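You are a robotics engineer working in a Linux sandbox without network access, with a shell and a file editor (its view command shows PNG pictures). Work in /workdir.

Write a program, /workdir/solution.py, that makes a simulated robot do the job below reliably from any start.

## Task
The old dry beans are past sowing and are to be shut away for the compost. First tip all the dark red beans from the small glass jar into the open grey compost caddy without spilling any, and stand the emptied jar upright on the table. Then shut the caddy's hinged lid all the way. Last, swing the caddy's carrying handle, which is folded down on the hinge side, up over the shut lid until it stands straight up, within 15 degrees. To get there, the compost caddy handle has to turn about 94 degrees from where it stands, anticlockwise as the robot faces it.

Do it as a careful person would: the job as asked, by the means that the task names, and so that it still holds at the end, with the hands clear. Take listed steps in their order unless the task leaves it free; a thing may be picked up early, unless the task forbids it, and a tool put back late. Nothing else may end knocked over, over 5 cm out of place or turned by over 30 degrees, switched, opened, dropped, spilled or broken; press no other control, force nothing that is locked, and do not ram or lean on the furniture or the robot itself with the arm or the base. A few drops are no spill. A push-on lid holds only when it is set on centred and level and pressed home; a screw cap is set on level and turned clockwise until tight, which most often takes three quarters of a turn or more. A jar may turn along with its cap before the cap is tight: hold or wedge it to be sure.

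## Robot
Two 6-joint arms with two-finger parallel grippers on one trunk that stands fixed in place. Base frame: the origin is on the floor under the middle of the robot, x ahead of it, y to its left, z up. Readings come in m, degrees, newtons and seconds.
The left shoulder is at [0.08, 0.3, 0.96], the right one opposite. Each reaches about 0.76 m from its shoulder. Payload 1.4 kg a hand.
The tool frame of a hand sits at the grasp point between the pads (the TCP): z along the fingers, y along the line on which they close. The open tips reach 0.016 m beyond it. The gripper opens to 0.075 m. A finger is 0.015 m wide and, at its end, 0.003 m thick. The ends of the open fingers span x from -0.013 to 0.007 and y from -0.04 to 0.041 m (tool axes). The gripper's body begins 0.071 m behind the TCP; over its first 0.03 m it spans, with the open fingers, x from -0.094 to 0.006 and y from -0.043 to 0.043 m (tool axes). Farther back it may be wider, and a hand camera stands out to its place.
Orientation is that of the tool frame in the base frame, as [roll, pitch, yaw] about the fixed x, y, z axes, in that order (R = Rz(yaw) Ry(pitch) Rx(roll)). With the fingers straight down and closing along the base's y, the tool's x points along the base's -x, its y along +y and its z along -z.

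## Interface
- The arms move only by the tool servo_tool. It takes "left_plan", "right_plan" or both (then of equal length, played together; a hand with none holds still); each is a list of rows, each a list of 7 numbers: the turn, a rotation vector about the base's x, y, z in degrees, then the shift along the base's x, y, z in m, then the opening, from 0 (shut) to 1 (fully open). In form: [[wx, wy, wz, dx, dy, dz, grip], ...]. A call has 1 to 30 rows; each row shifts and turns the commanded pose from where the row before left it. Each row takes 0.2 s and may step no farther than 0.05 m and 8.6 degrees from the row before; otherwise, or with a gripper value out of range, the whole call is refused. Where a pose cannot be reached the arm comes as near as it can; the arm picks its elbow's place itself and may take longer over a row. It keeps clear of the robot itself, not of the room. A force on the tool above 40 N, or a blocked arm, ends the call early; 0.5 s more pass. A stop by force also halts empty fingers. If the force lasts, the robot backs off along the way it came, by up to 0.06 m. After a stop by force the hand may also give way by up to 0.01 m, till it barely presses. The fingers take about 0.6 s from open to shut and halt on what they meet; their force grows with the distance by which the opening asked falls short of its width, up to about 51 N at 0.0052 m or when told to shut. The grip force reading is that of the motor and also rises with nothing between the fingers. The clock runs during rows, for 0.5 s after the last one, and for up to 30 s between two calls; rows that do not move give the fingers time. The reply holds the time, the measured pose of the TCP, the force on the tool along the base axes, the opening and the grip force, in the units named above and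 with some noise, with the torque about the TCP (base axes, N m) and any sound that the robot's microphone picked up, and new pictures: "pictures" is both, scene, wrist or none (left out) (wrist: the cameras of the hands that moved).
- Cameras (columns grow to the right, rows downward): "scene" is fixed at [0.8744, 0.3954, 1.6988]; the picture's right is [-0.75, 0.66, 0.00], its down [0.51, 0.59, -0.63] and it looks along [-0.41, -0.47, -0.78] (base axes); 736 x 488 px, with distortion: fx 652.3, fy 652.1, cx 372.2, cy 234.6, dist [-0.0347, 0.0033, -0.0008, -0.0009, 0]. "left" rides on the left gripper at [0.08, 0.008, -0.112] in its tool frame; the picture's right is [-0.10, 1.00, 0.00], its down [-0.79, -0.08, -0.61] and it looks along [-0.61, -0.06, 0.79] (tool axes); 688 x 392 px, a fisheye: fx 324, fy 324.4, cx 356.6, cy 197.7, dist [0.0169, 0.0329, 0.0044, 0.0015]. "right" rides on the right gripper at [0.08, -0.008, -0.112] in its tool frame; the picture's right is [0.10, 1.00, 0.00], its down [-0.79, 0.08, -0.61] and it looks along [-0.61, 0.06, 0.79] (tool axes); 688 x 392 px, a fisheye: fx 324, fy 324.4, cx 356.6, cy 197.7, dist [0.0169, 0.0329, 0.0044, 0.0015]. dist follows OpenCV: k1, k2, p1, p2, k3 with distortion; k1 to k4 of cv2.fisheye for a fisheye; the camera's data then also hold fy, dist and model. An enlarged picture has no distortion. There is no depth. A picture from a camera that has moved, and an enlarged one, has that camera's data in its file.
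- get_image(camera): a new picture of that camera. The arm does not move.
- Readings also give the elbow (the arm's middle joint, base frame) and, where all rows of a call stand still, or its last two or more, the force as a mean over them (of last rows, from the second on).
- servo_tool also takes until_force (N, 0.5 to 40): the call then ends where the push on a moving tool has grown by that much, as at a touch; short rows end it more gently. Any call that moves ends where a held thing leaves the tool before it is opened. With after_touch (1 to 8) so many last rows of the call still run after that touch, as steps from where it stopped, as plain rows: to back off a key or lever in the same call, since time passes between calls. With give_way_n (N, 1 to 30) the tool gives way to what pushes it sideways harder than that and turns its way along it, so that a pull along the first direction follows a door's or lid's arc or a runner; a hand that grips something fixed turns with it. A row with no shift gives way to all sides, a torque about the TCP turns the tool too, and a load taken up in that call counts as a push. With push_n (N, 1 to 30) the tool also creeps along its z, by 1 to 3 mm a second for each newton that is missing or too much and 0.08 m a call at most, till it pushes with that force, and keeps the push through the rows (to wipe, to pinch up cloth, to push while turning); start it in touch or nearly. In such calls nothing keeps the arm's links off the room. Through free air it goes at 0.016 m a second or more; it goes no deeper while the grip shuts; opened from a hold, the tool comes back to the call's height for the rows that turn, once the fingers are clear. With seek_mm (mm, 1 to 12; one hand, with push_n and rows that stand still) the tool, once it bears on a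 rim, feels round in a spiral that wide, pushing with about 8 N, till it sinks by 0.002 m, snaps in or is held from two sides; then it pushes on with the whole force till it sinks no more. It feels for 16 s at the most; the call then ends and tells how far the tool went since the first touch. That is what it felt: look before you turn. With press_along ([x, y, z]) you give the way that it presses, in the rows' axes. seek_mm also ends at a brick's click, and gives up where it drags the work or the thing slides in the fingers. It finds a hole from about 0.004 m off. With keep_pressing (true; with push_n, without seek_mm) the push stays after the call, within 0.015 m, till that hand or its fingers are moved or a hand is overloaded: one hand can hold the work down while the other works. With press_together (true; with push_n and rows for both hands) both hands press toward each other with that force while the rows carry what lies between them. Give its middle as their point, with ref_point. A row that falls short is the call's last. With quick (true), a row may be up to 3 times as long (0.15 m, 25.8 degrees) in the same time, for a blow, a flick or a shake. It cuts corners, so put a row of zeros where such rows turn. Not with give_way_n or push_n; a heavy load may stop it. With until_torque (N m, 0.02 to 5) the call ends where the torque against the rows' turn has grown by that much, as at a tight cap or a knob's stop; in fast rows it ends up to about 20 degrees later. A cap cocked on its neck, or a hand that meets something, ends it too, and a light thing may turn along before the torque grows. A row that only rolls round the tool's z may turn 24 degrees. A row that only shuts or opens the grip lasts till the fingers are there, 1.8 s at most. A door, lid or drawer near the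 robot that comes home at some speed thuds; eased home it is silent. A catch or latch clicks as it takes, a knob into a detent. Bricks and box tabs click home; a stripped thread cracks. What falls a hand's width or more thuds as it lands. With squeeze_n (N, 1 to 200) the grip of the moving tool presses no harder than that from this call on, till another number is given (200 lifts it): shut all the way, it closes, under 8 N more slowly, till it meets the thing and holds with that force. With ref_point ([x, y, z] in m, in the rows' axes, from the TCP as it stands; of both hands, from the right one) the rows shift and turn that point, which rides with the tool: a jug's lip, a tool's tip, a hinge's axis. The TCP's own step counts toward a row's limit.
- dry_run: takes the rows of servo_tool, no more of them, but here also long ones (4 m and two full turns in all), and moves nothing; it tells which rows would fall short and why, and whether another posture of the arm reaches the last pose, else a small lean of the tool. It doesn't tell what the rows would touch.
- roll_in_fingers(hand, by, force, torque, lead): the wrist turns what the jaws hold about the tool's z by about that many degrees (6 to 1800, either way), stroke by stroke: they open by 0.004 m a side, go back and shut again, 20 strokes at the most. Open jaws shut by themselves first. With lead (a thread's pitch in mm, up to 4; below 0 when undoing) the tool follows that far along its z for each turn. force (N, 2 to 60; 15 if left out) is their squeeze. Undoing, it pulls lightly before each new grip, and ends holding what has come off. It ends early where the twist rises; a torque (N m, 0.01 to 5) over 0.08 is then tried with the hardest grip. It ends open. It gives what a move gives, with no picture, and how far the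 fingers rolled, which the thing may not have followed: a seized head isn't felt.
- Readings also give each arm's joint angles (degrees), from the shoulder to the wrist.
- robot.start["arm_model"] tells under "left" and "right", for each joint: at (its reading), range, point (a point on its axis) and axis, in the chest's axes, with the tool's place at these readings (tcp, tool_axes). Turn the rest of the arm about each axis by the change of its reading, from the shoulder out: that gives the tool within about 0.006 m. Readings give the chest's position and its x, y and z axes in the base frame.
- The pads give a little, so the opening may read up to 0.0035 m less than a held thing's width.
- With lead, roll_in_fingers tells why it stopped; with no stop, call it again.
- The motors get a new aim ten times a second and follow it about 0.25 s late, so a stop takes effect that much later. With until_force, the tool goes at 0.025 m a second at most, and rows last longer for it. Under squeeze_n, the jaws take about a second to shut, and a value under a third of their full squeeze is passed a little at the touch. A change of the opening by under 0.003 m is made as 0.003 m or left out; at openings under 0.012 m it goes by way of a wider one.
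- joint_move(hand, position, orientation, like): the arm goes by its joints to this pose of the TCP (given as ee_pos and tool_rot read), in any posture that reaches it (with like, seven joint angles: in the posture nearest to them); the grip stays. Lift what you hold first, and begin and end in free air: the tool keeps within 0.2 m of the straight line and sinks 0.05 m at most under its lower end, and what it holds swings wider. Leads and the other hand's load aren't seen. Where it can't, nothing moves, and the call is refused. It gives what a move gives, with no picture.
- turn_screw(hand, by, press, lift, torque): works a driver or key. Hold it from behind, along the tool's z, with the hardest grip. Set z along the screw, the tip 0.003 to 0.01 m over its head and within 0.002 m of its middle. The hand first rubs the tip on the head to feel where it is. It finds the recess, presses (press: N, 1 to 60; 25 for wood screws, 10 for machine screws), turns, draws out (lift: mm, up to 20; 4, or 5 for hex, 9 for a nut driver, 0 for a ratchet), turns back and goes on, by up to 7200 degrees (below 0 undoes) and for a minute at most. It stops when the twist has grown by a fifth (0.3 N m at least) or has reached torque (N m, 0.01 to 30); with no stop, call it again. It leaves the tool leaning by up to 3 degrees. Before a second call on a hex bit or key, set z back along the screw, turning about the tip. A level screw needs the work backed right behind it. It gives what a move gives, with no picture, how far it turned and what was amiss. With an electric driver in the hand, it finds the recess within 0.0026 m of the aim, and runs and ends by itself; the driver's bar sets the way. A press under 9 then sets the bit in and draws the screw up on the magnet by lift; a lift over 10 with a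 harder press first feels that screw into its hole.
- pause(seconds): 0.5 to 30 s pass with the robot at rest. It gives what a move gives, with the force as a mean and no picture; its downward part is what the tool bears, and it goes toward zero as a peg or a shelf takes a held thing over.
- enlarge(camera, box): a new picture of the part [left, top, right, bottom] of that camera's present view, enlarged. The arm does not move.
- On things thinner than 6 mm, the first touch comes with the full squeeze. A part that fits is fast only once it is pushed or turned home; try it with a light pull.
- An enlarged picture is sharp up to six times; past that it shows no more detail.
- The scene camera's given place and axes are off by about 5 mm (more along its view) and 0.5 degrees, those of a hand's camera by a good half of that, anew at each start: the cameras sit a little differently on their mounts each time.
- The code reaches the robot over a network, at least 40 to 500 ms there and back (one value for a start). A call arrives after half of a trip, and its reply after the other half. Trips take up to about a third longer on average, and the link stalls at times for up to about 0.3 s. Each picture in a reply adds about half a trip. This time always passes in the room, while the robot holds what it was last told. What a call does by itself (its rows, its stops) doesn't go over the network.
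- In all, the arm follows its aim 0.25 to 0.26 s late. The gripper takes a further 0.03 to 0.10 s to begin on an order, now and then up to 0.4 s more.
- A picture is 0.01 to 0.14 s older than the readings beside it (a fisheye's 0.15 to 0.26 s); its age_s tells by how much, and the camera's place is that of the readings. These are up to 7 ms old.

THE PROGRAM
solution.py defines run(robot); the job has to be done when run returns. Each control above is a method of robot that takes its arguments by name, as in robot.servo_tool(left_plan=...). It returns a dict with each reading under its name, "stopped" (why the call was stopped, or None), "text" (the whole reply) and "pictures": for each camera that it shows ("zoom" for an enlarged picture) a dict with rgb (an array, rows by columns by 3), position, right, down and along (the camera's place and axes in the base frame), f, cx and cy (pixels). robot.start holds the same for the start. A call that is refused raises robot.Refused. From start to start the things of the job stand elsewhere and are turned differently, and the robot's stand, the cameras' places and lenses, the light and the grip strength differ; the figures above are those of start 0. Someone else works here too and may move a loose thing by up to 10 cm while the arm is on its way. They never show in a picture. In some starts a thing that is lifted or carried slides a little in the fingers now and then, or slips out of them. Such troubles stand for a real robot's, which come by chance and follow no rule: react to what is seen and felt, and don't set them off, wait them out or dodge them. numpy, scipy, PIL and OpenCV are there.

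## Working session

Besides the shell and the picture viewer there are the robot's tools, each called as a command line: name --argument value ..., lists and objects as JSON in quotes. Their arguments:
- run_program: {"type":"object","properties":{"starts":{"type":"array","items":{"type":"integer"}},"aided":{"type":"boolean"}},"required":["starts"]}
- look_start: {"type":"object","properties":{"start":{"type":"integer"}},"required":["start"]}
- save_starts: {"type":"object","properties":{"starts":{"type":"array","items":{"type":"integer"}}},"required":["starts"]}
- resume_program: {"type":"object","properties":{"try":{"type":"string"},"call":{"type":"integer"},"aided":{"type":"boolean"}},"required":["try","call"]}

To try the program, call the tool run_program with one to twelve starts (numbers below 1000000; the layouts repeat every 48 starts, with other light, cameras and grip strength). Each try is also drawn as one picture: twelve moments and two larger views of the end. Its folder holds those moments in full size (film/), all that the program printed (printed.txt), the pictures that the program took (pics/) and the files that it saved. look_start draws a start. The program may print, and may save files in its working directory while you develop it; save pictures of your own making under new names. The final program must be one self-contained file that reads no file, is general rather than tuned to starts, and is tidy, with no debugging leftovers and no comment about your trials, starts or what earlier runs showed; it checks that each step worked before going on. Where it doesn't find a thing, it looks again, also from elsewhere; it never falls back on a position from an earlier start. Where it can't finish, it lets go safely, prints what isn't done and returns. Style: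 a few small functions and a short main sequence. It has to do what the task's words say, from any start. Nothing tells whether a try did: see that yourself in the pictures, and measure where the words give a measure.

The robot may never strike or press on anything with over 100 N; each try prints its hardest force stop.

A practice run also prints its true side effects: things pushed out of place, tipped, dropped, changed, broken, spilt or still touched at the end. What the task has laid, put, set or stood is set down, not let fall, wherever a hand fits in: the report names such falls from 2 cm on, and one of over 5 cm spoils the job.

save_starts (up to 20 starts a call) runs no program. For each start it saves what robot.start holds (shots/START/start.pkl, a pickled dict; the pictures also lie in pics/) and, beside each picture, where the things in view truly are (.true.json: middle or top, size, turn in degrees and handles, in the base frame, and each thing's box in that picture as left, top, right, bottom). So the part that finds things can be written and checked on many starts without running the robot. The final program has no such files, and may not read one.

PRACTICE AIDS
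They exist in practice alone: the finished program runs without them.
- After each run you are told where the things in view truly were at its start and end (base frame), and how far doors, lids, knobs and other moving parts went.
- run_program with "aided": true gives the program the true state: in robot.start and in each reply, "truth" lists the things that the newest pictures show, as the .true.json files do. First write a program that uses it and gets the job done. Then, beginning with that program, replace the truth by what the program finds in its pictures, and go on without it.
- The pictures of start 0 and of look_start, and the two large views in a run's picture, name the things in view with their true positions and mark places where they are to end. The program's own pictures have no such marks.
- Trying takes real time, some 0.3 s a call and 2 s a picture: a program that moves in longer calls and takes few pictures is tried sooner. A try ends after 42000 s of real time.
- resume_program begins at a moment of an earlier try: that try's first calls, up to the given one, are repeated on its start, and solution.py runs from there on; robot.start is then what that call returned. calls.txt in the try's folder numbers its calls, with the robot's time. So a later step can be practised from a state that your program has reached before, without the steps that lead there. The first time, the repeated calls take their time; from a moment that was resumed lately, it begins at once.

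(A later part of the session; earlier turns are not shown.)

```bash
cd /workdir/dev; cat src/b_vision.py
```

```text
from a_base import *


# ---------------------------------------------------------------- seeing

class View:
    """A picture, with its camera and the maps that the models are matched against."""

    def __init__(self, picture, blockers):
        self.picture, self.blockers = picture, blockers
        self.eye = np.array(picture["position"], float)
        self.axes = np.array([picture["right"], picture["down"], picture["along"]], float)
        rgb = cv2.GaussianBlur(picture["rgb"].astype(np.float32), (0, 0), 1.0)
        r, g, b = cv2.split(rgb)
        tint = np.log((rgb + 10) / (g[..., None] + 10))
        more_red, _, more_blue = cv2.split(tint - np.median(tint, (0, 1)))
        self.red = np.clip(np.min([more_red + more_blue, 2 * (more_red - more_blue), 0.5 + more_blue], 0) / 0.12 - 1, 0, 1)
        self.grey = np.clip((0.2 - (np.maximum(r, g) - b) / (rgb.max(2) + 1)) / 0.08, 0, 1)
        self.light = np.log(rgb.mean(2) + 15)
        self.edges = self.edge_distances(np.dstack([self.light, 2 * np.log((r + 15) / (b + 15))]))

    @staticmethod
    def edge_distances(layers):
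        """For eight directions, how far each pixel is from an edge that runs that way."""
        dx, dy = cv2.Sobel(layers, -1, 1, 0), cv2.Sobel(layers, -1, 0, 1)
        best = np.hypot(dx, dy).argmax(2)[..., None]
        dx, dy = (np.take_along_axis(d, best, 2)[..., 0] * 1000 for d in (dx, dy))
        strong = max(180.0, 3.0 * float(np.median(np.hypot(dx, dy))))
        edge = cv2.Canny(dx.astype(np.int16), dy.astype(np.int16), strong / 2, strong, L2gradient=True) > 0
        way = np.arctan2(dx, -dy)
        along = [edge & (np.abs(np.sin(way - k * np.pi / 8)) < 0.33) for k in range(8)]
        return np.stack([cv2.distanceTransform((~a).astype(np.uint8), cv2.DIST_L2, 5) for a in along], -1)

    def project(self, points):
        p = self.picture
        x, y, z = np.moveaxis((points - self.eye) @ self.axes.T, -1, 0)
        r = np.hypot(x, y) + 1e-9
        if p.get("model") == "fisheye":
            angle = np.arctan2(r, z)
            scale = angle * np.polyval([*p["dist"][::-1], 1], np.minimum(angle, 1.3) ** 2) / r
        else:
            z = np.maximum(z, 1e-3)
            scale = np.polyval([*p.get("dist", [0, 0])[1::-1], 1], np.minimum(r / z, 1) ** 2) / z
        return p["cx"] + p["f"] * x * scale, p["cy"] + p.get("fy", p["f"]) * y * scale

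    def pick(self, layer, pixels, *more, outside=0.0):
        u, v = (np.rint(c).astype(int) for c in pixels)
        rows, columns = layer.shape[:2]
        inside = (u >= 0) & (u < columns) & (v >= 0) & (v < rows)
        return np.where(inside, layer[(v.clip(0, rows - 1), u.clip(0, columns - 1), *more)], outside)

    def pixels_per_metre(self, point):
        return self.picture["f"] / np.linalg.norm(point - self.eye)

    def shows(self, points, solids=()):
        """Which points lie in the picture, and behind neither the robot nor the solids."""
        way = unit(self.eye - points)
        seen = self.pick(self.light, self.project(points)) > 0
        reach = np.linalg.norm(self.eye - points, axis=-1, keepdims=True)
        for centres, radii in self.blockers:
            offsets = centres - points[:, None]
            along = np.clip(dot(offsets, way[:, None]), 0, reach)
            beside = np.linalg.norm(offsets - along[..., None] * way[:, None], axis=-1) > radii
            seen &= (beside | (np.linalg.norm(centres - self.eye, axis=-1) < 0.04)).all(1)
        ray = points[:, None] + np.minimum(np.arange(0.008, 0.35, 0.008), reach)[..., None] * way[:, None]
        for solid in solids:
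            seen &= distance(ray, solid).min(1) > 0
        return seen

    def match(self, poses, dashes, tolerance):
        """For each pose, the share of a model's dashes that lie on edges of the picture."""
        (u, v), (u2, v2) = (self.project(place(poses, dashes[:, end])) for end in (0, 1))
        way = np.rint(np.arctan2(v2 - v, u2 - u) * 8 / np.pi).astype(int) % 8
        off = self.pick(self.edges, (u, v), way, outside=99)
        scale = tolerance * self.pixels_per_metre(poses[..., :3, 3].reshape(-1, 3).mean(0))
        return (1 / (1 + (off / scale) ** 2)).sum(-1) / max(len(dashes), 20)

    def mean(self, layer, poses, points, outside=0.0):
        return self.pick(layer, self.project(place(poses, points)), outside=outside).mean(-1)


def ring(half_x, half_y, corner, z):
    """A closed, level, rounded rectangle."""
    angles = np.concatenate([np.linspace(k, k + 1, 7) for k in range(4)]) * np.pi / 2
    signs = np.repeat([[1, 1], [-1, 1], [-1, -1], [1, -1]], 7, 0)
    flat = signs * [half_x - corner, half_y - corner] + corner * np.c_[np.cos(angles), np.sin(angles)]
    return np.c_[np.vstack([flat, flat[:1]]), np.full(29, z)]


def contour(eye, *rings):
    """The outline, seen from the eye, of the convex body that the rings span."""
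    cloud = np.vstack(rings)
    ahead = unit(cloud.mean(0) - eye)
    side = unit(np.cross(ahead, UP))
    flat = (cloud - eye) @ np.array([side, np.cross(ahead, side)]).T / dot(cloud - eye, ahead)[:, None]
    corners = cv2.convexHull(flat.astype(np.float32), returnPoints=False)[:, 0]
    return cloud[np.r_[corners, corners[0]]]


def dashed(lines, spacing):
    """Evenly spaced short dashes, each a pair of points, along some lines."""
    dashes = []
    for line in lines:
        run = np.r_[0, np.cumsum(np.linalg.norm(np.diff(line, axis=0), axis=1))]
        at = np.arange(spacing / 3, run[-1] - 0.002, spacing)[:, None] + [0, 0.002]
        dashes.append(np.stack([np.interp(at, run, c) for c in line.T], -1))
    return np.vstack(dashes)


def fit(view, pose, dashes_at, slack, swivel, bonus=lambda poses: 0):
    """The pose near a guess at which a model matches best, and its score.

    The model may shift by slack and turn by swivel (each along its x, y, z); the second pass is a finer one.
    """
    for share, tolerance, chains in ((1, 0.004, 6), (0.4, 0.0015, 3)):
        dashes = dashes_at(pose)
        if len(dashes) < 8:
            return pose, 0.0
        middle = frame(dashes[:, 0].mean(0))

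        def moved(v):
            return pose @ middle @ frame(v[..., :3], Rotation.from_rotvec(v[..., 3:]).as_matrix()) @ inverse(middle)

        def cost(v):
            poses = moved(v)
            return 0.02 * ((v / (box + 1e-9)) ** 2).sum(-1) - view.match(poses, dashes, tolerance) - bonus(poses)

        box = share * np.r_[slack, swivel]
        v, price = search(cost, -box, box, chains=chains, rounds=22)
        pose = moved(v)
    return pose, -price


def handle_lines(eye, angle):
    """Both edges of the handle's strap, seen from the eye, in the caddy's frame."""
    at = handle_frame(frame(), angle) @ strap(np.linspace(-0.225, 0.225, 91))
    across = unit(np.cross(at[:, :3, 1], eye - at[:, :3, 3]))
    half = np.hypot(STRAP[0] * dot(across, at[:, :3, 0]), STRAP[1] * dot(across, at[:, :3, 2]))[:, None]
    return [at[:, :3, 3] + half * across, at[:, :3, 3] - half * across]


def rings(*sections):
    """Level sections of the caddy, each given as half its depth, its corners' radius and its height."""
    return [ring(half, half + 0.013, corner, z) for half, corner, z in sections]


TUB = rings((0.075, 0.028, 0.002), (0.0885, 0.03, 0.178))
BAND = rings((0.095, 0.038, 0.178), (0.095, 0.038, RIM))
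MOUTH = rings((0.086, 0.028, RIM))
COVER = np.vstack(rings((0.091, 0.032, -0.0005), (0.095, 0.036, 0.004), (0.095, 0.036, 0.008), (0.0935, 0.034, 0.011), (0.09, 0.031, 0.0125)))


def caddy_dashes(view, caddy, lid, handle, spacing=0.012, body=True, hidden_by=()):
    """The edges of the caddy that show in this view, in its own frame; the handle's if its angle is given."""
    eye = place(inverse(caddy), view.eye[None])[0]
    cover = lid_frame(frame(), lid) @ shift(-0.095)
    lines = [] if handle is None else handle_lines(eye, handle)
    if body:
        lines += [contour(eye, *TUB), contour(eye, place(cover, COVER)), *BAND, *MOUTH]
    solids = [slab(caddy @ shift(z=0.09), (0.07, 0.083, 0.09), 0.026), slab(caddy @ shift(z=0.14), (0.08, 0.093, 0.04), 0.028),
              slab(caddy @ shift(z=0.182), (0.092, 0.105, 0.005), 0.036), slab(caddy @ cover @ shift(z=0.006), (0.09, 0.103, 0.006), 0.034)]
    dashes = dashed(lines, spacing)
    return dashes[view.shows(place(caddy, dashes[:, 0]), [*solids, *hidden_by])]


def fit_caddy(view, caddy, lid, handle):
    return fit(view, caddy, lambda pose: caddy_dashes(view, pose, lid, handle), [0.02, 0.02, 0], [0, 0, 0.15])


CORE = np.vstack([ring(0.06, 0.07, 0.03, z)[:28:3] for z in (0.03, 0.08, 0.13, 0.18)])


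def fit_near_caddy(view, caddy, lid, handle, slack, hidden_by=()):
    """The caddy's pose in a hand camera's view, and its score; the hand's own errors make it seem to lean."""
    core = CORE[view.shows(place(caddy, CORE), hidden_by)]
    greyness = (lambda poses: 0.3 * view.mean(view.grey, poses, core, outside=0.8)) if len(core) else (lambda poses: 0.25)
    return fit(view, caddy, lambda pose: caddy_dashes(view, pose, lid, handle, 0.005, True, hidden_by), [slack] * 3, [2.5 * slack] * 3, greyness)


def spot_caddy(view, lid, handle, yaws):
    """The likeliest pose of the caddy anywhere before the robot, at one of these yaws, and its score."""
    x, y = (c.ravel() for c in np.meshgrid(np.arange(0.25, 0.85, 0.012), np.arange(-0.5, 0.5, 0.012)))
    inner = np.vstack([ring(0.06, 0.06, 0.06, z)[:28:4] for z in (0.03, 0.1, 0.17)])
    grey = view.mean(view.grey, standing(x, y), inner)
    likely = np.argsort(-grey)[:max(400, (grey > 0.85).sum())]
    found, blockers, view.blockers = [], view.blockers, ()
    for yaw in yaws:
        poses = standing(x[likely], y[likely], yaw)
        scores = view.match(poses, caddy_dashes(view, standing(0.55, 0, yaw), lid, handle, 0.02), 0.006)
        found.append((scores.max(), poses[scores.argmax()]))
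    view.blockers = blockers
    found.sort(key=lambda one: -one[0])
    return max((fit_caddy(view, pose, lid, handle) for _, pose in found[:6]), key=lambda one: one[1])


BEANS = np.vstack([ring(0.02, 0.02, 0.02, z)[:28:3] for z in (0.015, 0.03)])


def jar_dashes(view, jar, solids=()):
    eye = place(inverse(jar), view.eye[None])[0]
    foot, rim = ring(JAR_R, JAR_R, JAR_R, 0.002), ring(JAR_R, JAR_R, JAR_R, JAR_H)
    dashes = dashed([contour(eye, foot, rim), ring(0.031, 0.031, 0.031, JAR_H)], 0.004)
    return dashes[view.shows(place(jar, dashes[:, 0]), solids)]


def fit_jar(view, jar, solids, slack, swivel):
    """The pose of the jar with its beans near a guess, and its score."""
    beans = BEANS[view.shows(place(jar, BEANS), solids)]
    redness = (lambda poses: 0.4 * view.mean(view.red, poses, beans)) if len(beans) else (lambda poses: 0)
    return fit(view, jar, lambda pose: jar_dashes(view, pose, solids), slack, swivel, redness)


def spot_jar(view, solids):
    """The pose of the jar, found by its patch of dark red anywhere within reach; None if there is no such patch."""
    poses = standing(*(c.ravel() for c in np.meshgrid(np.arange(0.15, 0.9, 0.008), np.arange(-0.9, 0.9, 0.008))))
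    in_reach = np.min([apart(poses, standing(*base[:2])) for base in BASE.values()], 0) < 0.82
    poses = poses[in_reach & (distance(poses[:, :3, 3] + 0.04 * UP, solids[0]) > 0.01)]
    patch = view.mean(view.red, poses, BEANS) - view.mean(view.red, poses, ring(0.06, 0.06, 0.06, 0.02)[::2])
    patch *= view.mean(view.light, poses, BEANS) < np.median(view.light) - 0.1
    return fit_jar(view, poses[patch.argmax()], solids, [0.03, 0.03, 0], [0, 0, 0])[0] if patch.max() > 0.4 else None


def bean_area(view, jar):
    """How much of the jar's inside is bean red, in square metres."""
    inside = np.zeros(view.red.shape, np.uint8)
    corners = np.stack(view.project(place(jar, contour(place(inverse(jar), view.eye[None])[0], ring(0.03, 0.03, 0.03, 0), ring(0.03, 0.03, 0.03, 0.03)))), -1)
    cv2.fillConvexPoly(inside, corners.astype(np.int32), 1)
    blobs = cv2.morphologyEx(inside * (view.red > 0.5), cv2.MORPH_OPEN, np.ones((5, 5)))
    return blobs.sum() / view.pixels_per_metre(jar[:3, 3]) ** 2


def handle_angle(view, caddy, lid):
    """The angle at which the handle's strap shows most clearly, of those at which it stays: folded down, or about upright."""
    def evidence(angle):
        dashes = caddy_dashes(view, caddy, lid, angle, 0.008, body=False)
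        return (view.match(caddy, dashes, 0.002) - 0.25) * np.sqrt(len(dashes))

    angle = max(rad(np.r_[-94:-82:1.5, -30:31:1.5, 83.5:95:1.5]), key=evidence)
    return angle if abs(angle) < rad(60) else np.copysign(HANDLE_DOWN, angle)
```

```bash
cd /workdir/dev; cat src/c_plan.py
```

```text
from a_base import *


# ---------------------------------------------------------------- planning

def short(value, wanted, scale):
    """A cost that is about 1 at the wanted value, fades above it and climbs below it."""
    return 2 * np.logaddexp(0, (wanted - value) / scale) ** 2


def gaps(hand, q, shape, solids, touched=()):
    """The arm's distance from each solid; the fingertips don't count for the touched ones."""
    centres, radii = arm_balls(hand, q, shape)
    firsts = [0] * len(solids) + [TIPS] * len(touched)
    return np.stack([(distance(centres[..., first:, :], solid) - radii[first:]).min(-1)
                     for solid, first in zip([*solids, *touched], firsts)], -1)


def strain(hand, poses, shape, solids, touched=(), clear=0.02):
    """The cost of taking the tool through poses (plans x steps): joint ends, reach, jumps and near misses."""
    q, slack = solve(hand, poses)
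    cost = short(joint_room(q), rad(0.5), rad(1)) + short(slack, 0, 0.002)
    cost += short(gaps(hand, q, shape, solids, touched), clear, 0.008).sum(-1)
    jumps = np.abs(np.diff(q, axis=-2)).max((-1, -2), initial=0)
    return (cost.max(-1) + cost.mean(-1)) / 2 + short(-jumps, -rad(50), rad(8))


def tilt_of(jar):
    return np.arccos(np.clip(jar[..., 2, 2], -1, 1))


def plan_route(hand, start, goal, shape, solids, jar=None):
    """Postures that lead round the solids and high over the table, a held jar never tilting far."""
    t, ends = np.linspace(0, 1, 28)[:, None], np.array([start, goal])
    bulge = 4 * t * (1 - t)

    def path(v):
        return start + (goal - start) * t + bulge * (v[..., None, :6] * (1 - t) + v[..., None, 6:] * t)

    def overtilt(q):
        if jar is None:
            return np.zeros(q.shape[:-1])
        allowed = np.maximum(np.linspace(*tilt_of(tool_at(hand, ends) @ jar), len(t)), rad(48))
        return np.maximum(tilt_of(tool_at(hand, q) @ jar) - allowed, 0)

    def cost(v):
        q = path(v)
        gap = gaps(hand, q, shape, [table_top(), *solids])
        steps = short(gap[..., 1:], 0.03, 0.012).sum(-1) + short(gap[..., 0], 0.1 * np.sqrt(bulge[:, 0]), 0.015)
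        steps += 40 * np.maximum(-joint_room(q), 0) + 1000 * np.maximum(0.008 - gap, 0).sum(-1)
        return (steps + (overtilt(q) / rad(4)) ** 2).mean(-1) + 0.5 * (v**2).sum(-1)

    at_start, at_goal = gaps(hand, ends, shape, solids)
    needed = np.minimum(at_start - 0.005, np.clip(at_goal - 0.005, 0.002, 0.015))
    for chains in (1, 4, 8):
        q = path(search(cost, [-1.2] * 12, [1.2] * 12, chains=chains, rounds=30, seeds=30)[0])
        if (gaps(hand, q, shape, solids) > needed).all() and overtilt(q).max() < rad(8) and joint_room(q).min() > min(joint_room(ends).min(), 0) - rad(3):
            return q
    raise Hitch("there is no clear way for the arm")


def backed(pose, back):
    """The tool pose drawn back from a grip on the jar, on a line that slopes up a little."""
    level = unit(pose[..., :3, 2] * [1, 1, 0])
    return frame(np.asarray(back)[..., None] * (0.2 * UP - level)) @ pose


def plan_grasp(hand, jar, solids):
    """A grip from the side, as the tool's pose in the jar's frame, and its cost."""
    def hold(v):
        yaw, pitch, height, depth = v.T
        return turn(UP, yaw) @ shift(depth, 0, height) @ turn(Y, pitch) @ LEVEL

    def cost(v):
        poses = backed((jar @ hold(v))[:, None], np.array([0.1, 0.05, 0]))
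        q = posture(hand, poses[:, -1])
        low = short(gaps(hand, q, hand_balls(OPEN), [table_top(jar[2, 3])])[:, 0], 0.01, 0.004)
        odd = (((v[:, 1:] - [rad(24), 0.062, 0]) / [rad(6), 0.01, 0.006]) ** 2).sum(-1) + q[:, 4] ** 2
        return strain(hand, poses, hand_balls(OPEN), solids) + low + odd

    v, cost = search(cost, [-2.5, rad(14), 0.05, -0.026], [2.5, rad(35), 0.076, 0.004], chains=2)
    return hold(v), cost


def plan_rest(hand, jar, held, solids):
    """The nearest pose to this one at which the hand, holding the jar so, has room to stand it and draw back."""
    def pose(v):
        return shift(v[..., 0], v[..., 1]) @ jar @ turn(UP, v[..., 2])

    def cost(v):
        tool = (pose(v) @ inverse(held))[:, None]
        return (strain(hand, tool, hand_balls(OPEN, held), solids) + strain(hand, backed(tool, [0.09]), hand_balls(OPEN), solids)
                + np.abs(v) @ [400, 400, 30])

    return pose(search(cost, [-0.12, -0.12, -0.8], [0.12, 0.12, 0.8], chains=2, rounds=25)[0])


def jar_tipped(lip, heading, tilt, side):
    """The jar's pose when it tips that way over a lip, which lies at the angle side round its rim."""
    return frame(lip) @ turn(UP, heading) @ turn(Y, tilt) @ shift(-JAR_R, 0, -JAR_H) @ turn(UP, -side)


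def landing_room(caddy, lip, heading, tilt):
    """How far inside the caddy's opening the beans fall, slow and fast ones from both edges of the stream."""
    spout = (turn(UP, heading) @ turn(Y, tilt))[..., None, :3, :3]
    edge, fast = np.array([[-1, 0], [1, 0], [-1, 1], [1, 1]]).T[..., None]
    sideways, speed = edge * spout[..., 1], fast * np.interp(tilt, rad([70, 112]), [0.2, 0.55])[..., None, None]
    start, velocity = lip[..., None, :] + 0.018 * sideways, speed * spout[..., 2] + 0.1 * sideways
    drop = np.maximum(start[..., 2] - TABLE - RIM, 0)
    time = (velocity[..., 2] + np.sqrt(velocity[..., 2] ** 2 + 2 * 9.8 * drop)) / 9.8
    return -distance(start + velocity * time[..., None], slab(caddy, (0.085, 0.098, 9), 0.025)).max(-1)


def plan_pour(hand, caddy, jar, solids, last_tilt):
    """The poses through which the jar (held at a pose in the tool frame) is tipped over the caddy, and their cost.

    A knot is the lip's place over the rim's middle (3), the hand's bearing and the side of the jar that
    the beans leave by, which is to lie between the fingers. The steepest knot is the hardest to reach,
    so it is found first, and the way to it is worked out backward from there.
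    """
    out = caddy[:3, 3] - BASE[hand]
    shape, tool = hand_balls(2 * JAR_R, jar), inverse(jar)
    tilts = np.r_[POUR_FROM, np.linspace(rad(85), last_tilt, 4)]

    def spout(knots, tilt):
        heading = np.arctan2(out[1], out[0]) + knots[..., 3] + knots[..., 4]
        return caddy[:3, 3] + RIM * UP + knots[..., :3], heading, tilt, knots[..., 4]

    def leg(a, b, tilt_a, tilt_b, count=4):
        knots, tilt = np.linspace(a, b, count, axis=-2), np.linspace(tilt_a, tilt_b, count)
        lip, heading, _, side = pour = spout(knots, tilt)
        spill = short(landing_room(caddy, lip, heading, tilt), np.interp(tilt, rad([68, 90]), [-0.01, 0.034]), 0.008)
        spill += (side / np.interp(tilt, rad([80, 105]), rad([110, 56]))) ** 6 + 4 * knots[..., 2]
        swing = ((a - b) ** 2) @ [10, 10, 3, 0.3, 0.3]
        return strain(hand, jar_tipped(*pour) @ tool, shape, solids, clear=0.026) + spill.mean(-1) + swing

    def refine(knots, k, neighbours, reach):
        def cost(v):
            return sum(leg(v, knots[n], tilts[k], tilts[n]) for n in neighbours)

        box = reach * np.array([0.07, 0.07, 0.13, 1, 0.8])
        knots[k], _ = search(cost, knots[k] - box, knots[k] + box, chains=2, rounds=20, seeds=150)

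    plans = []
    for sign in (1, -1) * 4:
        if len(plans) > 1 and min(price for price, _ in plans) < 1.2:
            break
        ends = np.sort(sign * np.array([[0.3, 0], [2, 1.4]]), axis=0)
        last, _ = search(lambda v: leg(v, v, last_tilt, last_tilt, 1),
                         [-0.07, -0.07, 0.03, *ends[0]], [0.07, 0.07, 0.2, *ends[1]], chains=6, rounds=50)
        knots = np.tile(last, (5, 1))
        for k in (3, 2, 1, 0):
            knots[k] = knots[k + 1]
            refine(knots, k, [k + 1], 1)
        for k in (1, 2, 3, 4, 2, 1, 0):
            refine(knots, k, [n for n in (k - 1, k + 1) if 0 <= n < 5], 0.6)
        plans.append((max(leg(knots[k], knots[k + 1], tilts[k], tilts[k + 1]) for k in range(4)), knots))
    price, knots = min(plans, key=lambda plan: plan[0])
    at = np.linspace(0, 4, 17)
    return jar_tipped(*spout(resample(knots, at), np.interp(at, range(5), tilts))), price


def fingertips_on(hand, lid, along, across, yaw, pitch, roll):
    """The tool's pose with its fingertips on the outside of the lid; yaw counts from the arm's outward line."""
    tip = (lid @ shift(-along, across, 0.015))[..., :3, 3]
    out = tip - BASE[hand]
    return frame(tip) @ turn(UP, np.arctan2(out[..., 1], out[..., 0]) + yaw) @ turn(Y, pitch) @ LEVEL @ turn(UP, roll) @ shift(z=-0.012)


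def plan_nudge(hand, caddy, solids):
    """Tool poses that push the lid from behind until it sinks by its own weight, and their cost."""
    def poses(v, count):
        share = np.linspace(0, 1, count)
        angles = np.interp(share, [0, 1], [LID_OPEN + rad(15), rad(45)])
        first, last = v[..., None, :5], v[..., None, 5:]
        return fingertips_on(hand, lid_frame(caddy, angles), *np.moveaxis(first + (last - first) * share[:, None], -1, 0)), angles

    def cost(v):
        path, angles = poses(v, 7)
        aside = 200 * ((v[:, [0, 5]] - 0.14) ** 2).sum(-1) + 100 * (v[:, [1, 6]] ** 2).sum(-1)
        swing = 0.2 * ((v[:, 2:5] - v[:, 7:]) ** 2).sum(-1)
        return strain(hand, path, hand_balls(0), solids, lid_solids(caddy, angles, 0.06)) + aside + swing

    v, price = search(cost, [0.1, -0.07, -1.6, -0.3, -2] * 2, [0.16, 0.07, 1.6, 1.5, 2] * 2, chains=3)
    return poses(v, 12)[0], price


def plan_press(hand, caddy, solids):
    """The tool's pose in which the arm presses on the lid's catch most stiffly, and its cost."""
    def pose(v):
        return fingertips_on(hand, lid_frame(caddy, 0), *v.T)

    def cost(v):
        path = shift(z=np.array([0.04, 0])) @ pose(v)[:, None]
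        give = (levers(hand, posture(hand, path[:, 1]))[..., 2] ** 2 / STIFFNESS).sum(-1)
        return strain(hand, path, hand_balls(0), solids, lid_solids(caddy, 0)) + 8 * give / v[:, 0] ** 2 + 400 * v[:, 1] ** 2

    v, price = search(cost, [0.11, -0.04, -1.5, 0.4, -2], [0.157, 0.04, 1.5, 1.7, 2], chains=2, rounds=30)
    return pose(v), price


def plan_look(hand, near, target, solids):
    """A posture close to the near one in which the hand's camera looks down on the target."""
    def cost(v):
        pose = tool_at(hand, near + v)
        way = place(inverse(pose), target[None])[:, 0] - CAMERA
        askew = 30 * (1 - unit(way) @ GAZE) + 100 * (np.linalg.norm(way, axis=-1) - 0.36) ** 2
        low = short(place(pose, CAMERA[None])[:, 0, 2] - target[2], 0.16, 0.04)
        return strain(hand, pose[:, None], hand_balls(OPEN), solids, clear=0.035) + askew + low + (v**2).sum(-1)

    return near + search(cost, [-0.9] * 6, [0.9] * 6, chains=2, rounds=25)[0]


def overlap(forks):
    """How far the finger that pushes the strap reaches past it, for tool poses in the handle's frame."""
    pad = PAD + np.sign(forks[..., 0, 1])[..., None, None] * Y * FORK / 2
    outside = distance(place(forks, pad), slab(turn(Y, np.pi / 2), (HANDLE_R, HANDLE_W, 9), HANDLE_BEND))
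    return np.minimum(outside.max(-1), -outside.min(-1))


def plan_swing(hand, caddy, angle, solids):
    """Tool poses, in the caddy's frame, that have the strap between the fingers from that angle to upright, and their cost."""
    def forks(v, count):
        share = np.linspace(0, 1, count)
        u, flip, depth, twist0, twist1, lean0, lean1 = v.T[..., None]
        return (shift(z=-0.015 * share**2) @ strap(u) @ turn(Y, twist0 + (twist1 - twist0) * share)
                @ turn(X, lean0 + (lean1 - lean0) * share) @ turn(UP, np.copysign(np.pi / 2, flip)) @ shift(z=depth))

    def cost(v):
        angles, back = np.linspace(angle, 0, 7), shift(z=np.array([-0.07, -0.02, 0]))
        path = handle_frame(caddy, angles) @ forks(v, 7)
        palm = gaps(hand, posture(hand, path), PALM, body_solids(caddy) + handle_solids(caddy, angles))
        price = strain(hand, path, hand_balls(FORK), solids, clear=0.012) + short(overlap(forks(v, 7)).min(-1), 0.01, 0.003)
        price += short(palm[:, 0, 0], 0.035, 0.012) + short(palm[..., 1], 0.012, 0.008).mean(-1)
        for end in (0, -1):
            price += strain(hand, path[:, end, None] @ back, hand_balls(WIDE), solids, clear=0.012) / 2
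        return price + ((v[:, 2] - 0.012) / 0.012) ** 2 + 0.6 * (v[:, 3:5] ** 4).sum(-1) + 0.3 * (v[:, 3:] ** 2).sum(-1)

    v, price = search(cost, [-0.135, -1, 0, -1.3, -1.3, -1, -1], [0.135, 1, 0.03, 1.3, 1.3, 1, 1], chains=6, rounds=36)
    return handle_frame(frame(), np.linspace(angle, 0, 16)) @ forks(v, 16), price
```

```bash
cd /workdir/dev; cat src/d_motion.py
```

```text
from b_vision import *
from c_plan import *


# ---------------------------------------------------------------- moving

class Arm:
    """One arm. Its goal is the posture wanted; its aim lies off that by what the soft joints give."""

    def __init__(self, robot, hand):
        self.robot, self.hand, self.reply = robot, hand, robot.start
        self.goal = self.aim = self.posture
        self.trim, self.load, self.opening, self.jar, self.clicked = 0, 0.0, OPEN, None, False

    @property
    def pose(self):
        axes = Rotation.from_euler("xyz", self.reply[self.hand + "_tool_rot"], degrees=True).as_matrix()
        return frame(self.reply[self.hand + "_ee_pos"], axes)

    @property
    def posture(self):
        return posture(self.hand, self.pose)

    @property
    def target(self):
        return tool_at(self.hand, self.goal)

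    @property
    def width(self):
        return self.reply[self.hand + "_gripper_width"]

    @property
    def shape(self):
        return hand_balls(self.width, self.jar)

    @property
    def has_lost_jar(self):
        return self.jar is not None and self.width < 0.05

    def send(self, rows, **options):
        rows = [[*map(float, step), self.opening / OPEN] for step in rows]
        self.reply = self.robot.servo_tool(**{self.hand + "_plan": rows}, **options)
        self.clicked |= "click" in self.reply["text"]
        trouble = self.reply["stopped"] or "out of reach" in self.reply["text"] and "fell short of a pose"
        if trouble:
            self.goal, self.aim, self.trim = self.posture, self.posture, 0
            raise Hitch(f"the {self.hand} arm {trouble}")

    def follow(self, path, pace=1.0):
        """Go through these postures, easing in and out."""
        self.goal, path = path[-1], resample([self.goal, *path], np.linspace(0, len(path), 4 * len(path) + 4))
        aims = np.vstack([self.aim, np.clip(path + self.load * levers(self.hand, path)[..., 2] / STIFFNESS + self.trim, LOW, HIGH)])
        poses = tool_at(self.hand, aims)
        sizes = [max(np.linalg.norm(step[:3]) / 7, np.linalg.norm(step[3:]) / 0.04, 1e-6) for step in map(row, poses, poses[1:])]
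        run = np.r_[0, np.cumsum(sizes)]
        t = np.linspace(0, 1, int(1.5 * run[-1] / pace) + 3)
        poses = tool_at(self.hand, resample(aims, np.interp(run[-1] * t * t * (3 - 2 * t), run, np.arange(len(run)))))
        rows = list(map(row, poses, poses[1:]))
        for part in np.array_split(rows, -(-len(rows) // 30)):
            self.send(part)
        self.aim = aims[-1]
        if self.has_lost_jar:
            raise Hitch("the jar has slipped out of the fingers")

    def glide(self, pose, pace=0.4):
        """Go to a pose in a straight line."""
        start = self.target
        steps = np.outer(np.linspace(0.2, 1, 5), row(start, pose))
        axes = Rotation.from_rotvec(steps[:, :3], degrees=True).as_matrix() @ start[:3, :3]
        self.follow(posture(self.hand, frame(start[:3, 3] + steps[:, 3:], axes)), pace)

    def travel(self, goal, solids, pace=1.0):
        """Go to a posture round the solids."""
        self.trim = 0
        self.follow(plan_route(self.hand, self.goal, goal, self.shape, solids, self.jar), pace)

    def settle(self, within=0.003):
        """Trim the aim until friction and sag no longer keep the tool from its goal."""
        ways = levers(self.hand, self.goal)
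        for gain in (0.8, 1.0, 1.0, 1.2, 1.2, 1.2):
            if apart(self.pose, self.target) < within:
                return
            mend = ways @ np.linalg.solve(ways.T @ ways + 0.004 * np.eye(3), (self.target - self.pose)[:3, 3])
            self.trim = np.clip(self.trim + gain * mend, -0.06, 0.06)
            self.follow([self.goal])
        if apart(self.pose, self.target) > within + 0.008:
            self.relax()
            raise Hitch(f"something holds the {self.hand} arm back")

    def relax(self):
        """Stop pushing on whatever the tool touches."""
        self.goal, self.trim = self.posture, 0
        self.follow([self.goal])

    def grip(self, opening, squeeze=200):
        self.opening = opening
        self.send(np.zeros((3, 6)), squeeze_n=squeeze)

    def park(self, solids):
        if np.abs(self.goal - PARK[self.hand]).max() < 0.01:
            return
        self.travel(PARK[self.hand], solids)
        angles = Rotation.from_matrix(self.target[:3, :3]).as_euler("xyz", degrees=True)
        self.reply = self.robot.joint_move(hand=self.hand, position=self.target[:3, 3].tolist(), orientation=angles.tolist())


class Scene:
    """The robot's arms, and what it knows of the caddy and the jar."""

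    def __init__(self, robot):
        self.robot, self.arms = robot, [Arm(robot, hand) for hand in BASE]
        self.caddy = self.jar = None
        self.lid, self.handle, self.last_tilt, self.poured = LID_OPEN, HANDLE_DOWN, POUR_TO, False

    @property
    def carrier(self):
        return next((arm for arm in self.arms if arm.jar is not None), None)

    def solids(self, lid=True, handle=True, jar=True):
        solids = []
        if self.caddy is not None:
            solids += body_solids(self.caddy) + lid * lid_solids(self.caddy, self.lid) + handle * handle_solids(self.caddy, self.handle)
        if jar and self.jar is not None and not self.carrier:
            solids += jar_solids(self.jar)
        return solids + TRUNK + [PLANTS]

    def view(self, camera="scene", picture=None):
        picture = picture or self.robot.get_image(camera=camera)["pictures"][camera]
        return View(picture, [arm_balls(arm.hand, arm.posture, hand_balls(arm.width)) for arm in self.arms])

    def close_up(self, view, centre, radius):
        u, v = view.project(centre)
        half = radius * view.pixels_per_metre(centre)
        rows, columns = view.light.shape
        box = np.clip([u - 1.5 * half, v - half, u + 1.5 * half, v + half], 0, [columns, rows] * 2)
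        return self.view(picture=self.robot.enlarge(camera="scene", box=box.astype(int).tolist())["pictures"]["zoom"])

    def update(self, view, things):
        """Bring these things ("caddy", "jar") up to date from a view; return those that are still to be found.

        The caddy can hide the jar, so a jar that has been seen counts as found until a hand misses it.
        """
        missing = set(things)
        if "caddy" in things:
            handle, yaws = self.handle, rad(np.arange(0, 360, 10))
            if not self.lid:  # Shut, it looks the same from the front and from the back.
                handle, yaws = None, np.arctan2(self.caddy[1, 0], self.caddy[0, 0]) + rad(np.arange(-50, 60, 10))
            found = [] if self.caddy is None else [fit_caddy(view, self.caddy, self.lid, handle)]
            if not found or found[0][1] < 0.45:
                found.append(spot_caddy(view, self.lid, handle, yaws))
            pose, score = max(found, key=lambda one: one[1])
            if score > 0.35:
                self.caddy = pose
                missing.remove("caddy")
        if "jar" in things:
            pose = spot_jar(view, self.solids(handle=False, jar=False))
            self.jar = self.jar if pose is None else pose
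            if self.jar is not None:
                missing.remove("jar")
        return missing

    def confirm(self, *things):
        """Look again, and object if one of the things has been moved."""
        before = [getattr(self, name) for name in things]
        self.update(self.view(), things)
        for name, pose in zip(things, before):
            if apart(pose, getattr(self, name)) > 0.015:
                raise Hitch(f"the {name} has moved")

    def locate(self, *things):
        """Find the things: from the scene camera, then with the arms out of its way, then through each hand."""
        missing = self.update(self.view(), things)
        if missing and not self.carrier:
            self.park()
            missing = self.update(self.view(), missing)
            for bearing, lookout, (arm, inward) in product(rad([10, -25, 40]), LOOKOUTS, zip(self.arms[::-1], (1, -1))):
                goal = np.r_[inward * bearing, lookout]
                if missing and gaps(arm.hand, goal, arm.shape, self.solids()).min() > 0.04:
                    arm.travel(goal, self.solids())
                    missing = self.update(self.view(arm.hand), missing)
                    arm.park(self.solids())
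        if missing:
            raise Hitch("no camera shows the " + " and the ".join(missing))

    def park(self, but=None):
        for arm in self.arms:
            if arm is not but:
                arm.park(self.solids())

    def cheapest(self, plan):
        """The arm for which plan(hand) costs least, and that plan; the other arm makes way."""
        arm, (poses, cost) = min(((arm, plan(arm.hand)) for arm in self.arms), key=lambda pair: pair[1][1])
        if cost > 60:
            raise Hitch("neither arm reaches there")
        self.park(but=arm)
        return arm, poses


# ---------------------------------------------------------------- the jar

def sight_jar(scene, view, guess, slack, least=0.55):
    """Where the standing jar is, as a hand's own camera sees it."""
    pose, score = fit_jar(view, guess, scene.solids(handle=False, jar=False), [slack, slack, 0.025], [0.06, 0.06, 0])
    if score < least:
        raise Hitch("the jar doesn't stand where the hand expects it")
    return frame(place(pose, 0.06 * UP[None])[0] - 0.06 * UP)


def between_pads(jar):
    """A jar's pose in the tool frame, lined up as the pads hold it, with its x pointing away from the hand."""
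    middle, axis = place(jar, 0.06 * UP[None])[0] * [1, 0, 1], unit(jar[:3, 2] * [1, 0, 1])
    return frame(middle - 0.06 * axis, np.array([np.cross(Y, axis), Y, axis]).T)


def sight_held_jar(arm, view):
    """Note how the jar now sits in the fingers."""
    pose, score = fit_jar(view, arm.pose @ arm.jar, [], [0.012, 0.006, 0.015], [0.03, 0.2, 0])
    if score > 0.5:
        arm.jar = between_pads(inverse(arm.pose) @ pose)


def face_jar(scene):
    """Bring an open hand to where it looks down at the jar; return the arm and the grip that it would take."""
    arm, hold = scene.cheapest(lambda hand: plan_grasp(hand, scene.jar, scene.solids(jar=False)))
    arm.grip(OPEN)
    arm.travel(posture(arm.hand, shift(z=0.07) @ backed(scene.jar @ hold, 0.15) @ turn(Y, rad(25))), scene.solids())
    return arm, hold


def find_jar(scene):
    """Face the full jar; return the arm, its grip and the jar's pose for that hand."""
    scene.locate("caddy", "jar")
    arm, hold = face_jar(scene)
    scene.confirm("caddy", "jar")
    view = scene.view(arm.hand)
    seen = spot_jar(view, scene.solids(handle=False, jar=False))
    if seen is not None and apart(seen, scene.jar) > 0.05:
        scene.jar = seen
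        arm, hold = face_jar(scene)
        view = scene.view(arm.hand)
    try:
        return arm, hold, sight_jar(scene, view, scene.jar, 0.04)
    except Hitch:
        scene.jar = None
        raise


def take_jar(scene):
    """Close a hand on the jar, steering by its camera, and lift it just off the table; return the arm."""
    arm, hold, jar = find_jar(scene)
    arm.glide(backed(standing(*jar[:2, 3]) @ hold, 0.1), pace=0.7)
    try:
        for back, slack in ((0.09, 0.03), (0.045, 0.015), (0, 0.008)):
            arm.glide(backed(jar @ hold, back))
            arm.settle()
            jar = sight_jar(scene, scene.view(arm.hand), jar, slack)
            if back > 0.05:
                hold, _ = plan_grasp(arm.hand, jar, scene.solids(jar=False))
        arm.glide(jar @ hold)
        arm.settle()
        arm.grip(0)
        if not 0.055 < arm.width < 0.071:
            raise Hitch("the fingers have missed the jar")
        jar = sight_jar(scene, scene.view(arm.hand), jar, 0.008)
    except Hitch:
        let_go(arm)
        raise
    arm.jar = between_pads(inverse(arm.pose) @ jar)
    scene.jar, arm.load, arm.trim = arm.pose @ arm.jar, FULL_JAR, 0
    arm.glide(shift(z=0.02) @ backed(arm.pose, 0.004), pace=0.2)
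    arm.settle(0.007)
    return arm


def let_go(arm):
    arm.jar, arm.load = None, 0.0
    arm.grip(OPEN)
    arm.glide(backed(arm.target, 0.09))
    arm.glide(shift(z=0.05) @ backed(arm.target, 0.02))


def set_down(scene, arm):
    """Lower the jar onto its place until the table bears it, and let go."""
    rock = scene.jar @ shift(JAR_R) @ turn(Y, rad(np.arange(0, 16))) @ shift(-JAR_R) @ inverse(arm.jar)
    clear = gaps(arm.hand, posture(arm.hand, rock), hand_balls(arm.width), [table_top(scene.jar[2, 3])])[:, 0]
    down = rock[np.argmax(clear >= min(0.004, clear.max()))]
    arm.glide(shift(z=0.02) @ down)
    arm.settle()
    arm.load = 0.0
    for depth in np.arange(0.003, 0.04, 0.006):
        height = arm.pose[2, 3]
        arm.glide(shift(z=-depth) @ down, pace=0.1)
        if height - arm.pose[2, 3] < 0.002:
            break
    arm.relax()
    let_go(arm)


def pick_up(scene):
    """Lift the jar; one that only the fingertips reach is first stood nearer and taken again."""
    arm = take_jar(scene)
    out = (scene.jar[:3, 3] - BASE[arm.hand]) * [1, 1, 0]
    if np.linalg.norm(out) > EASY_REACH + 0.04:
        scene.jar = frame(EASY_REACH * unit(out) - out) @ scene.jar
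        set_down(scene, arm)
        arm = take_jar(scene)
    arm.glide(shift(z=0.03) @ backed(arm.target, 0.015))
    return arm


def sight_caddy(scene, arm, view, guess, slack):
    """The caddy's pose as the hand's own camera sees it."""
    held = [] if arm.jar is None else jar_solids(arm.pose @ arm.jar)
    pose, score = fit_near_caddy(view, guess, scene.lid, scene.handle, slack, held)
    if score < 0.55:
        raise Hitch("the caddy doesn't stand where the hand expects it")
    return pose


def lined_up(caddy, seen, point):
    """The caddy's pose, shifted so that a point of it lies where it was seen."""
    return frame(place(seen, point[None])[0] - place(caddy, point[None])[0]) @ caddy


def pour(scene, arm):
    """Tip the jar over the caddy's opening, slowly, and right it again."""
    sight_held_jar(arm, scene.view(arm.hand))
    jars, _ = plan_pour(arm.hand, scene.caddy, arm.jar, scene.solids(), scene.last_tilt)
    arm.travel(posture(arm.hand, jars[0] @ inverse(arm.jar)), scene.solids(), pace=0.7)
    arm.settle(0.006)
    scene.confirm("caddy")
    view = scene.view(arm.hand)
    sight_held_jar(arm, view)
    caddy = lined_up(scene.caddy, sight_caddy(scene, arm, view, scene.caddy, 0.03), RIM * UP)
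    path = posture(arm.hand, caddy @ inverse(scene.caddy) @ jars @ inverse(arm.jar))
    for part, pace in ((path[:5], 0.4), (path[5:11], 0.25), (path[11:], 0.15)):
        arm.follow(part, pace)
        arm.settle(0.006)
    scene.poured, arm.load = True, EMPTY_JAR
    arm.send(np.zeros((6, 6)))
    arm.follow(path[::-1], pace=0.6)


def put_back(scene, arm):
    """Stand the jar where it stood, or as near to there as there is room."""
    scene.jar = plan_rest(arm.hand, scene.jar, arm.jar, scene.solids())
    arm.travel(posture(arm.hand, shift(z=0.05) @ backed(scene.jar @ inverse(arm.jar), 0.02)), scene.solids(), pace=0.7)
    sight_held_jar(arm, scene.view(arm.hand))
    set_down(scene, arm)


def empty_jar(scene):
    """Tip the beans into the caddy and put the jar back; then see that it stands there empty."""
    if not scene.poured:
        pour(scene, scene.carrier or pick_up(scene))
    if scene.carrier:
        put_back(scene, scene.carrier)
    view = scene.view(face_jar(scene)[0].hand)
    if bean_area(view, sight_jar(scene, view, scene.jar, 0.04, least=0.2)) > 1e-4:
        scene.poured, scene.last_tilt = False, scene.last_tilt + rad(4)
        raise Hitch("there are beans left in the jar")


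# ---------------------------------------------------------------- the lid and the handle

def nudge_lid(scene):
    scene.locate("caddy")
    arm, poses = scene.cheapest(lambda hand: plan_nudge(hand, scene.caddy, scene.solids(lid=False) + [table_top()]))
    path = posture(arm.hand, poses)
    arm.grip(0)
    arm.travel(path[0], scene.solids())
    scene.confirm("caddy")
    arm.follow(path[1:], pace=0.5)
    view = scene.view()
    scene.lid = max((0, LID_OPEN), key=lambda lid: fit_caddy(view, scene.caddy, lid, scene.handle)[1])
    if scene.lid:
        arm.follow(path[::-1], pace=0.5)
        raise Hitch("the lid hasn't come down")


def press_lid(scene):
    if any(arm.clicked for arm in scene.arms):
        return
    scene.locate("caddy")
    arm, pose = scene.cheapest(lambda hand: plan_press(hand, scene.caddy, scene.solids(lid=False) + [table_top()]))
    arm.grip(0)
    arm.travel(posture(arm.hand, shift(z=0.04) @ pose), scene.solids())
    scene.confirm("caddy")
    try:
        arm.glide(pose, pace=0.2)
        for force in (3, 6, 9, 12, 16, 21, 27, 34):
            if not arm.clicked:
                arm.load = -force
                arm.follow([arm.goal], pace=0.3)
    finally:
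        arm.load = 0.0
        arm.glide(shift(z=0.05) @ pose)
    if not arm.clicked:
        raise Hitch("the lid's catch hasn't clicked")


def measure_handle(scene):
    view = scene.view()
    scene.update(view, ["caddy"])
    view = scene.close_up(view, scene.caddy[:3, 3] + 0.18 * UP, 0.2)
    scene.handle = handle_angle(view, fit_caddy(view, scene.caddy, scene.lid, None)[0], scene.lid)
    return scene.handle


def face_handle(scene, arm, fork):
    """Bring the open fingers up to the strap, steering by the hand's camera; return the caddy's pose for that hand."""
    arm.grip(WIDE)
    near = posture(arm.hand, scene.caddy @ fork @ shift(z=-0.07))
    arm.travel(plan_look(arm.hand, near, scene.caddy[:3, 3] + 0.14 * UP, scene.solids() + [table_top()]), scene.solids())
    scene.confirm("caddy")
    seen = sight_caddy(scene, arm, scene.view(arm.hand), scene.caddy, 0.045)
    arm.travel(posture(arm.hand, lined_up(scene.caddy, seen, fork[:3, 3]) @ fork @ shift(z=-0.07)), scene.solids())
    seen = sight_caddy(scene, arm, scene.view(arm.hand), seen, 0.02)
    arm.glide(lined_up(scene.caddy, seen, fork[:3, 3]) @ fork @ shift(z=-0.04))
    arm.settle()
    return lined_up(scene.caddy, sight_caddy(scene, arm, scene.view(arm.hand), seen, 0.008), fork[:3, 3])


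def swing_handle(scene, arm, caddy, swing):
    """Swing the handle up between fingers that don't pinch it, so that the arm's errors can't drag the caddy."""
    arm.glide(caddy @ swing[0], pace=0.25)
    arm.grip(FORK, squeeze=10)
    if arm.width > FORK + 0.0025:
        arm.grip(arm.width + 0.005)
    arm.trim = 0
    arm.follow(posture(arm.hand, caddy @ swing[1:]), pace=0.4)
    scene.handle = 0
    for _ in range(3):
        arm.settle(0.005)
        if not rad(4) < abs(measure_handle(scene)) < rad(25):
            break
        arm.glide(handle_frame(caddy, -scene.handle) @ inverse(handle_frame(caddy, 0)) @ arm.target, pace=0.3)


def handle_stands(scene):
    scene.park()
    return abs(measure_handle(scene)) < rad(9)


def raise_handle(scene):
    if handle_stands(scene):
        return
    arm, swing = scene.cheapest(lambda hand: plan_swing(hand, scene.caddy, scene.handle, scene.solids(handle=False) + [table_top()]))
    caddy = face_handle(scene, arm, swing[0])
    try:
        swing_handle(scene, arm, caddy, swing)
    finally:
        arm.grip(WIDE)
        arm.glide(arm.target @ shift(z=-0.07))
    if not handle_stands(scene):
        raise Hitch("the handle doesn't stand straight up")


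# ---------------------------------------------------------------- the job

def clear_view(scene):
    scene.update(scene.view(picture=scene.robot.start["pictures"]["scene"]), ["caddy", "jar"])
    scene.park()


def withdraw(scene):
    if scene.carrier:
        put_back(scene, scene.carrier)
    scene.park()


def note_slip(scene):
    """If the jar has slipped out, expect it under the hand, and lift the fingers clear of it."""
    arm = scene.carrier
    if arm and arm.has_lost_jar:
        scene.jar = standing(*(arm.pose @ arm.jar)[:2, 3])
        arm.jar, arm.load = None, 0.0
        arm.glide(shift(z=0.04) @ arm.target)


def persist(step, scene, tries=6):
    """Try a step until it works; say whether it did."""
    for _ in range(tries):
        try:
            note_slip(scene)
            step(scene)
            return True
        except (Hitch, scene.robot.Refused) as hitch:
            print(f"{step.__name__}: {hitch}")
    return False


STEPS = [(clear_view, "moving the arms out of the camera's way"),
         (empty_jar, "tipping all the beans into the caddy and standing the jar on the table"),
         (nudge_lid, "lowering the lid"), (press_lid, "pressing the lid shut"), (raise_handle, "standing the handle straight up")]


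def run(robot):
    scene = Scene(robot)
    for done, (step, _) in enumerate(STEPS):
        if not persist(step, scene):
            print("Not done:", "; ".join(words for _, words in STEPS[done:]))
            break
    persist(withdraw, scene)
```

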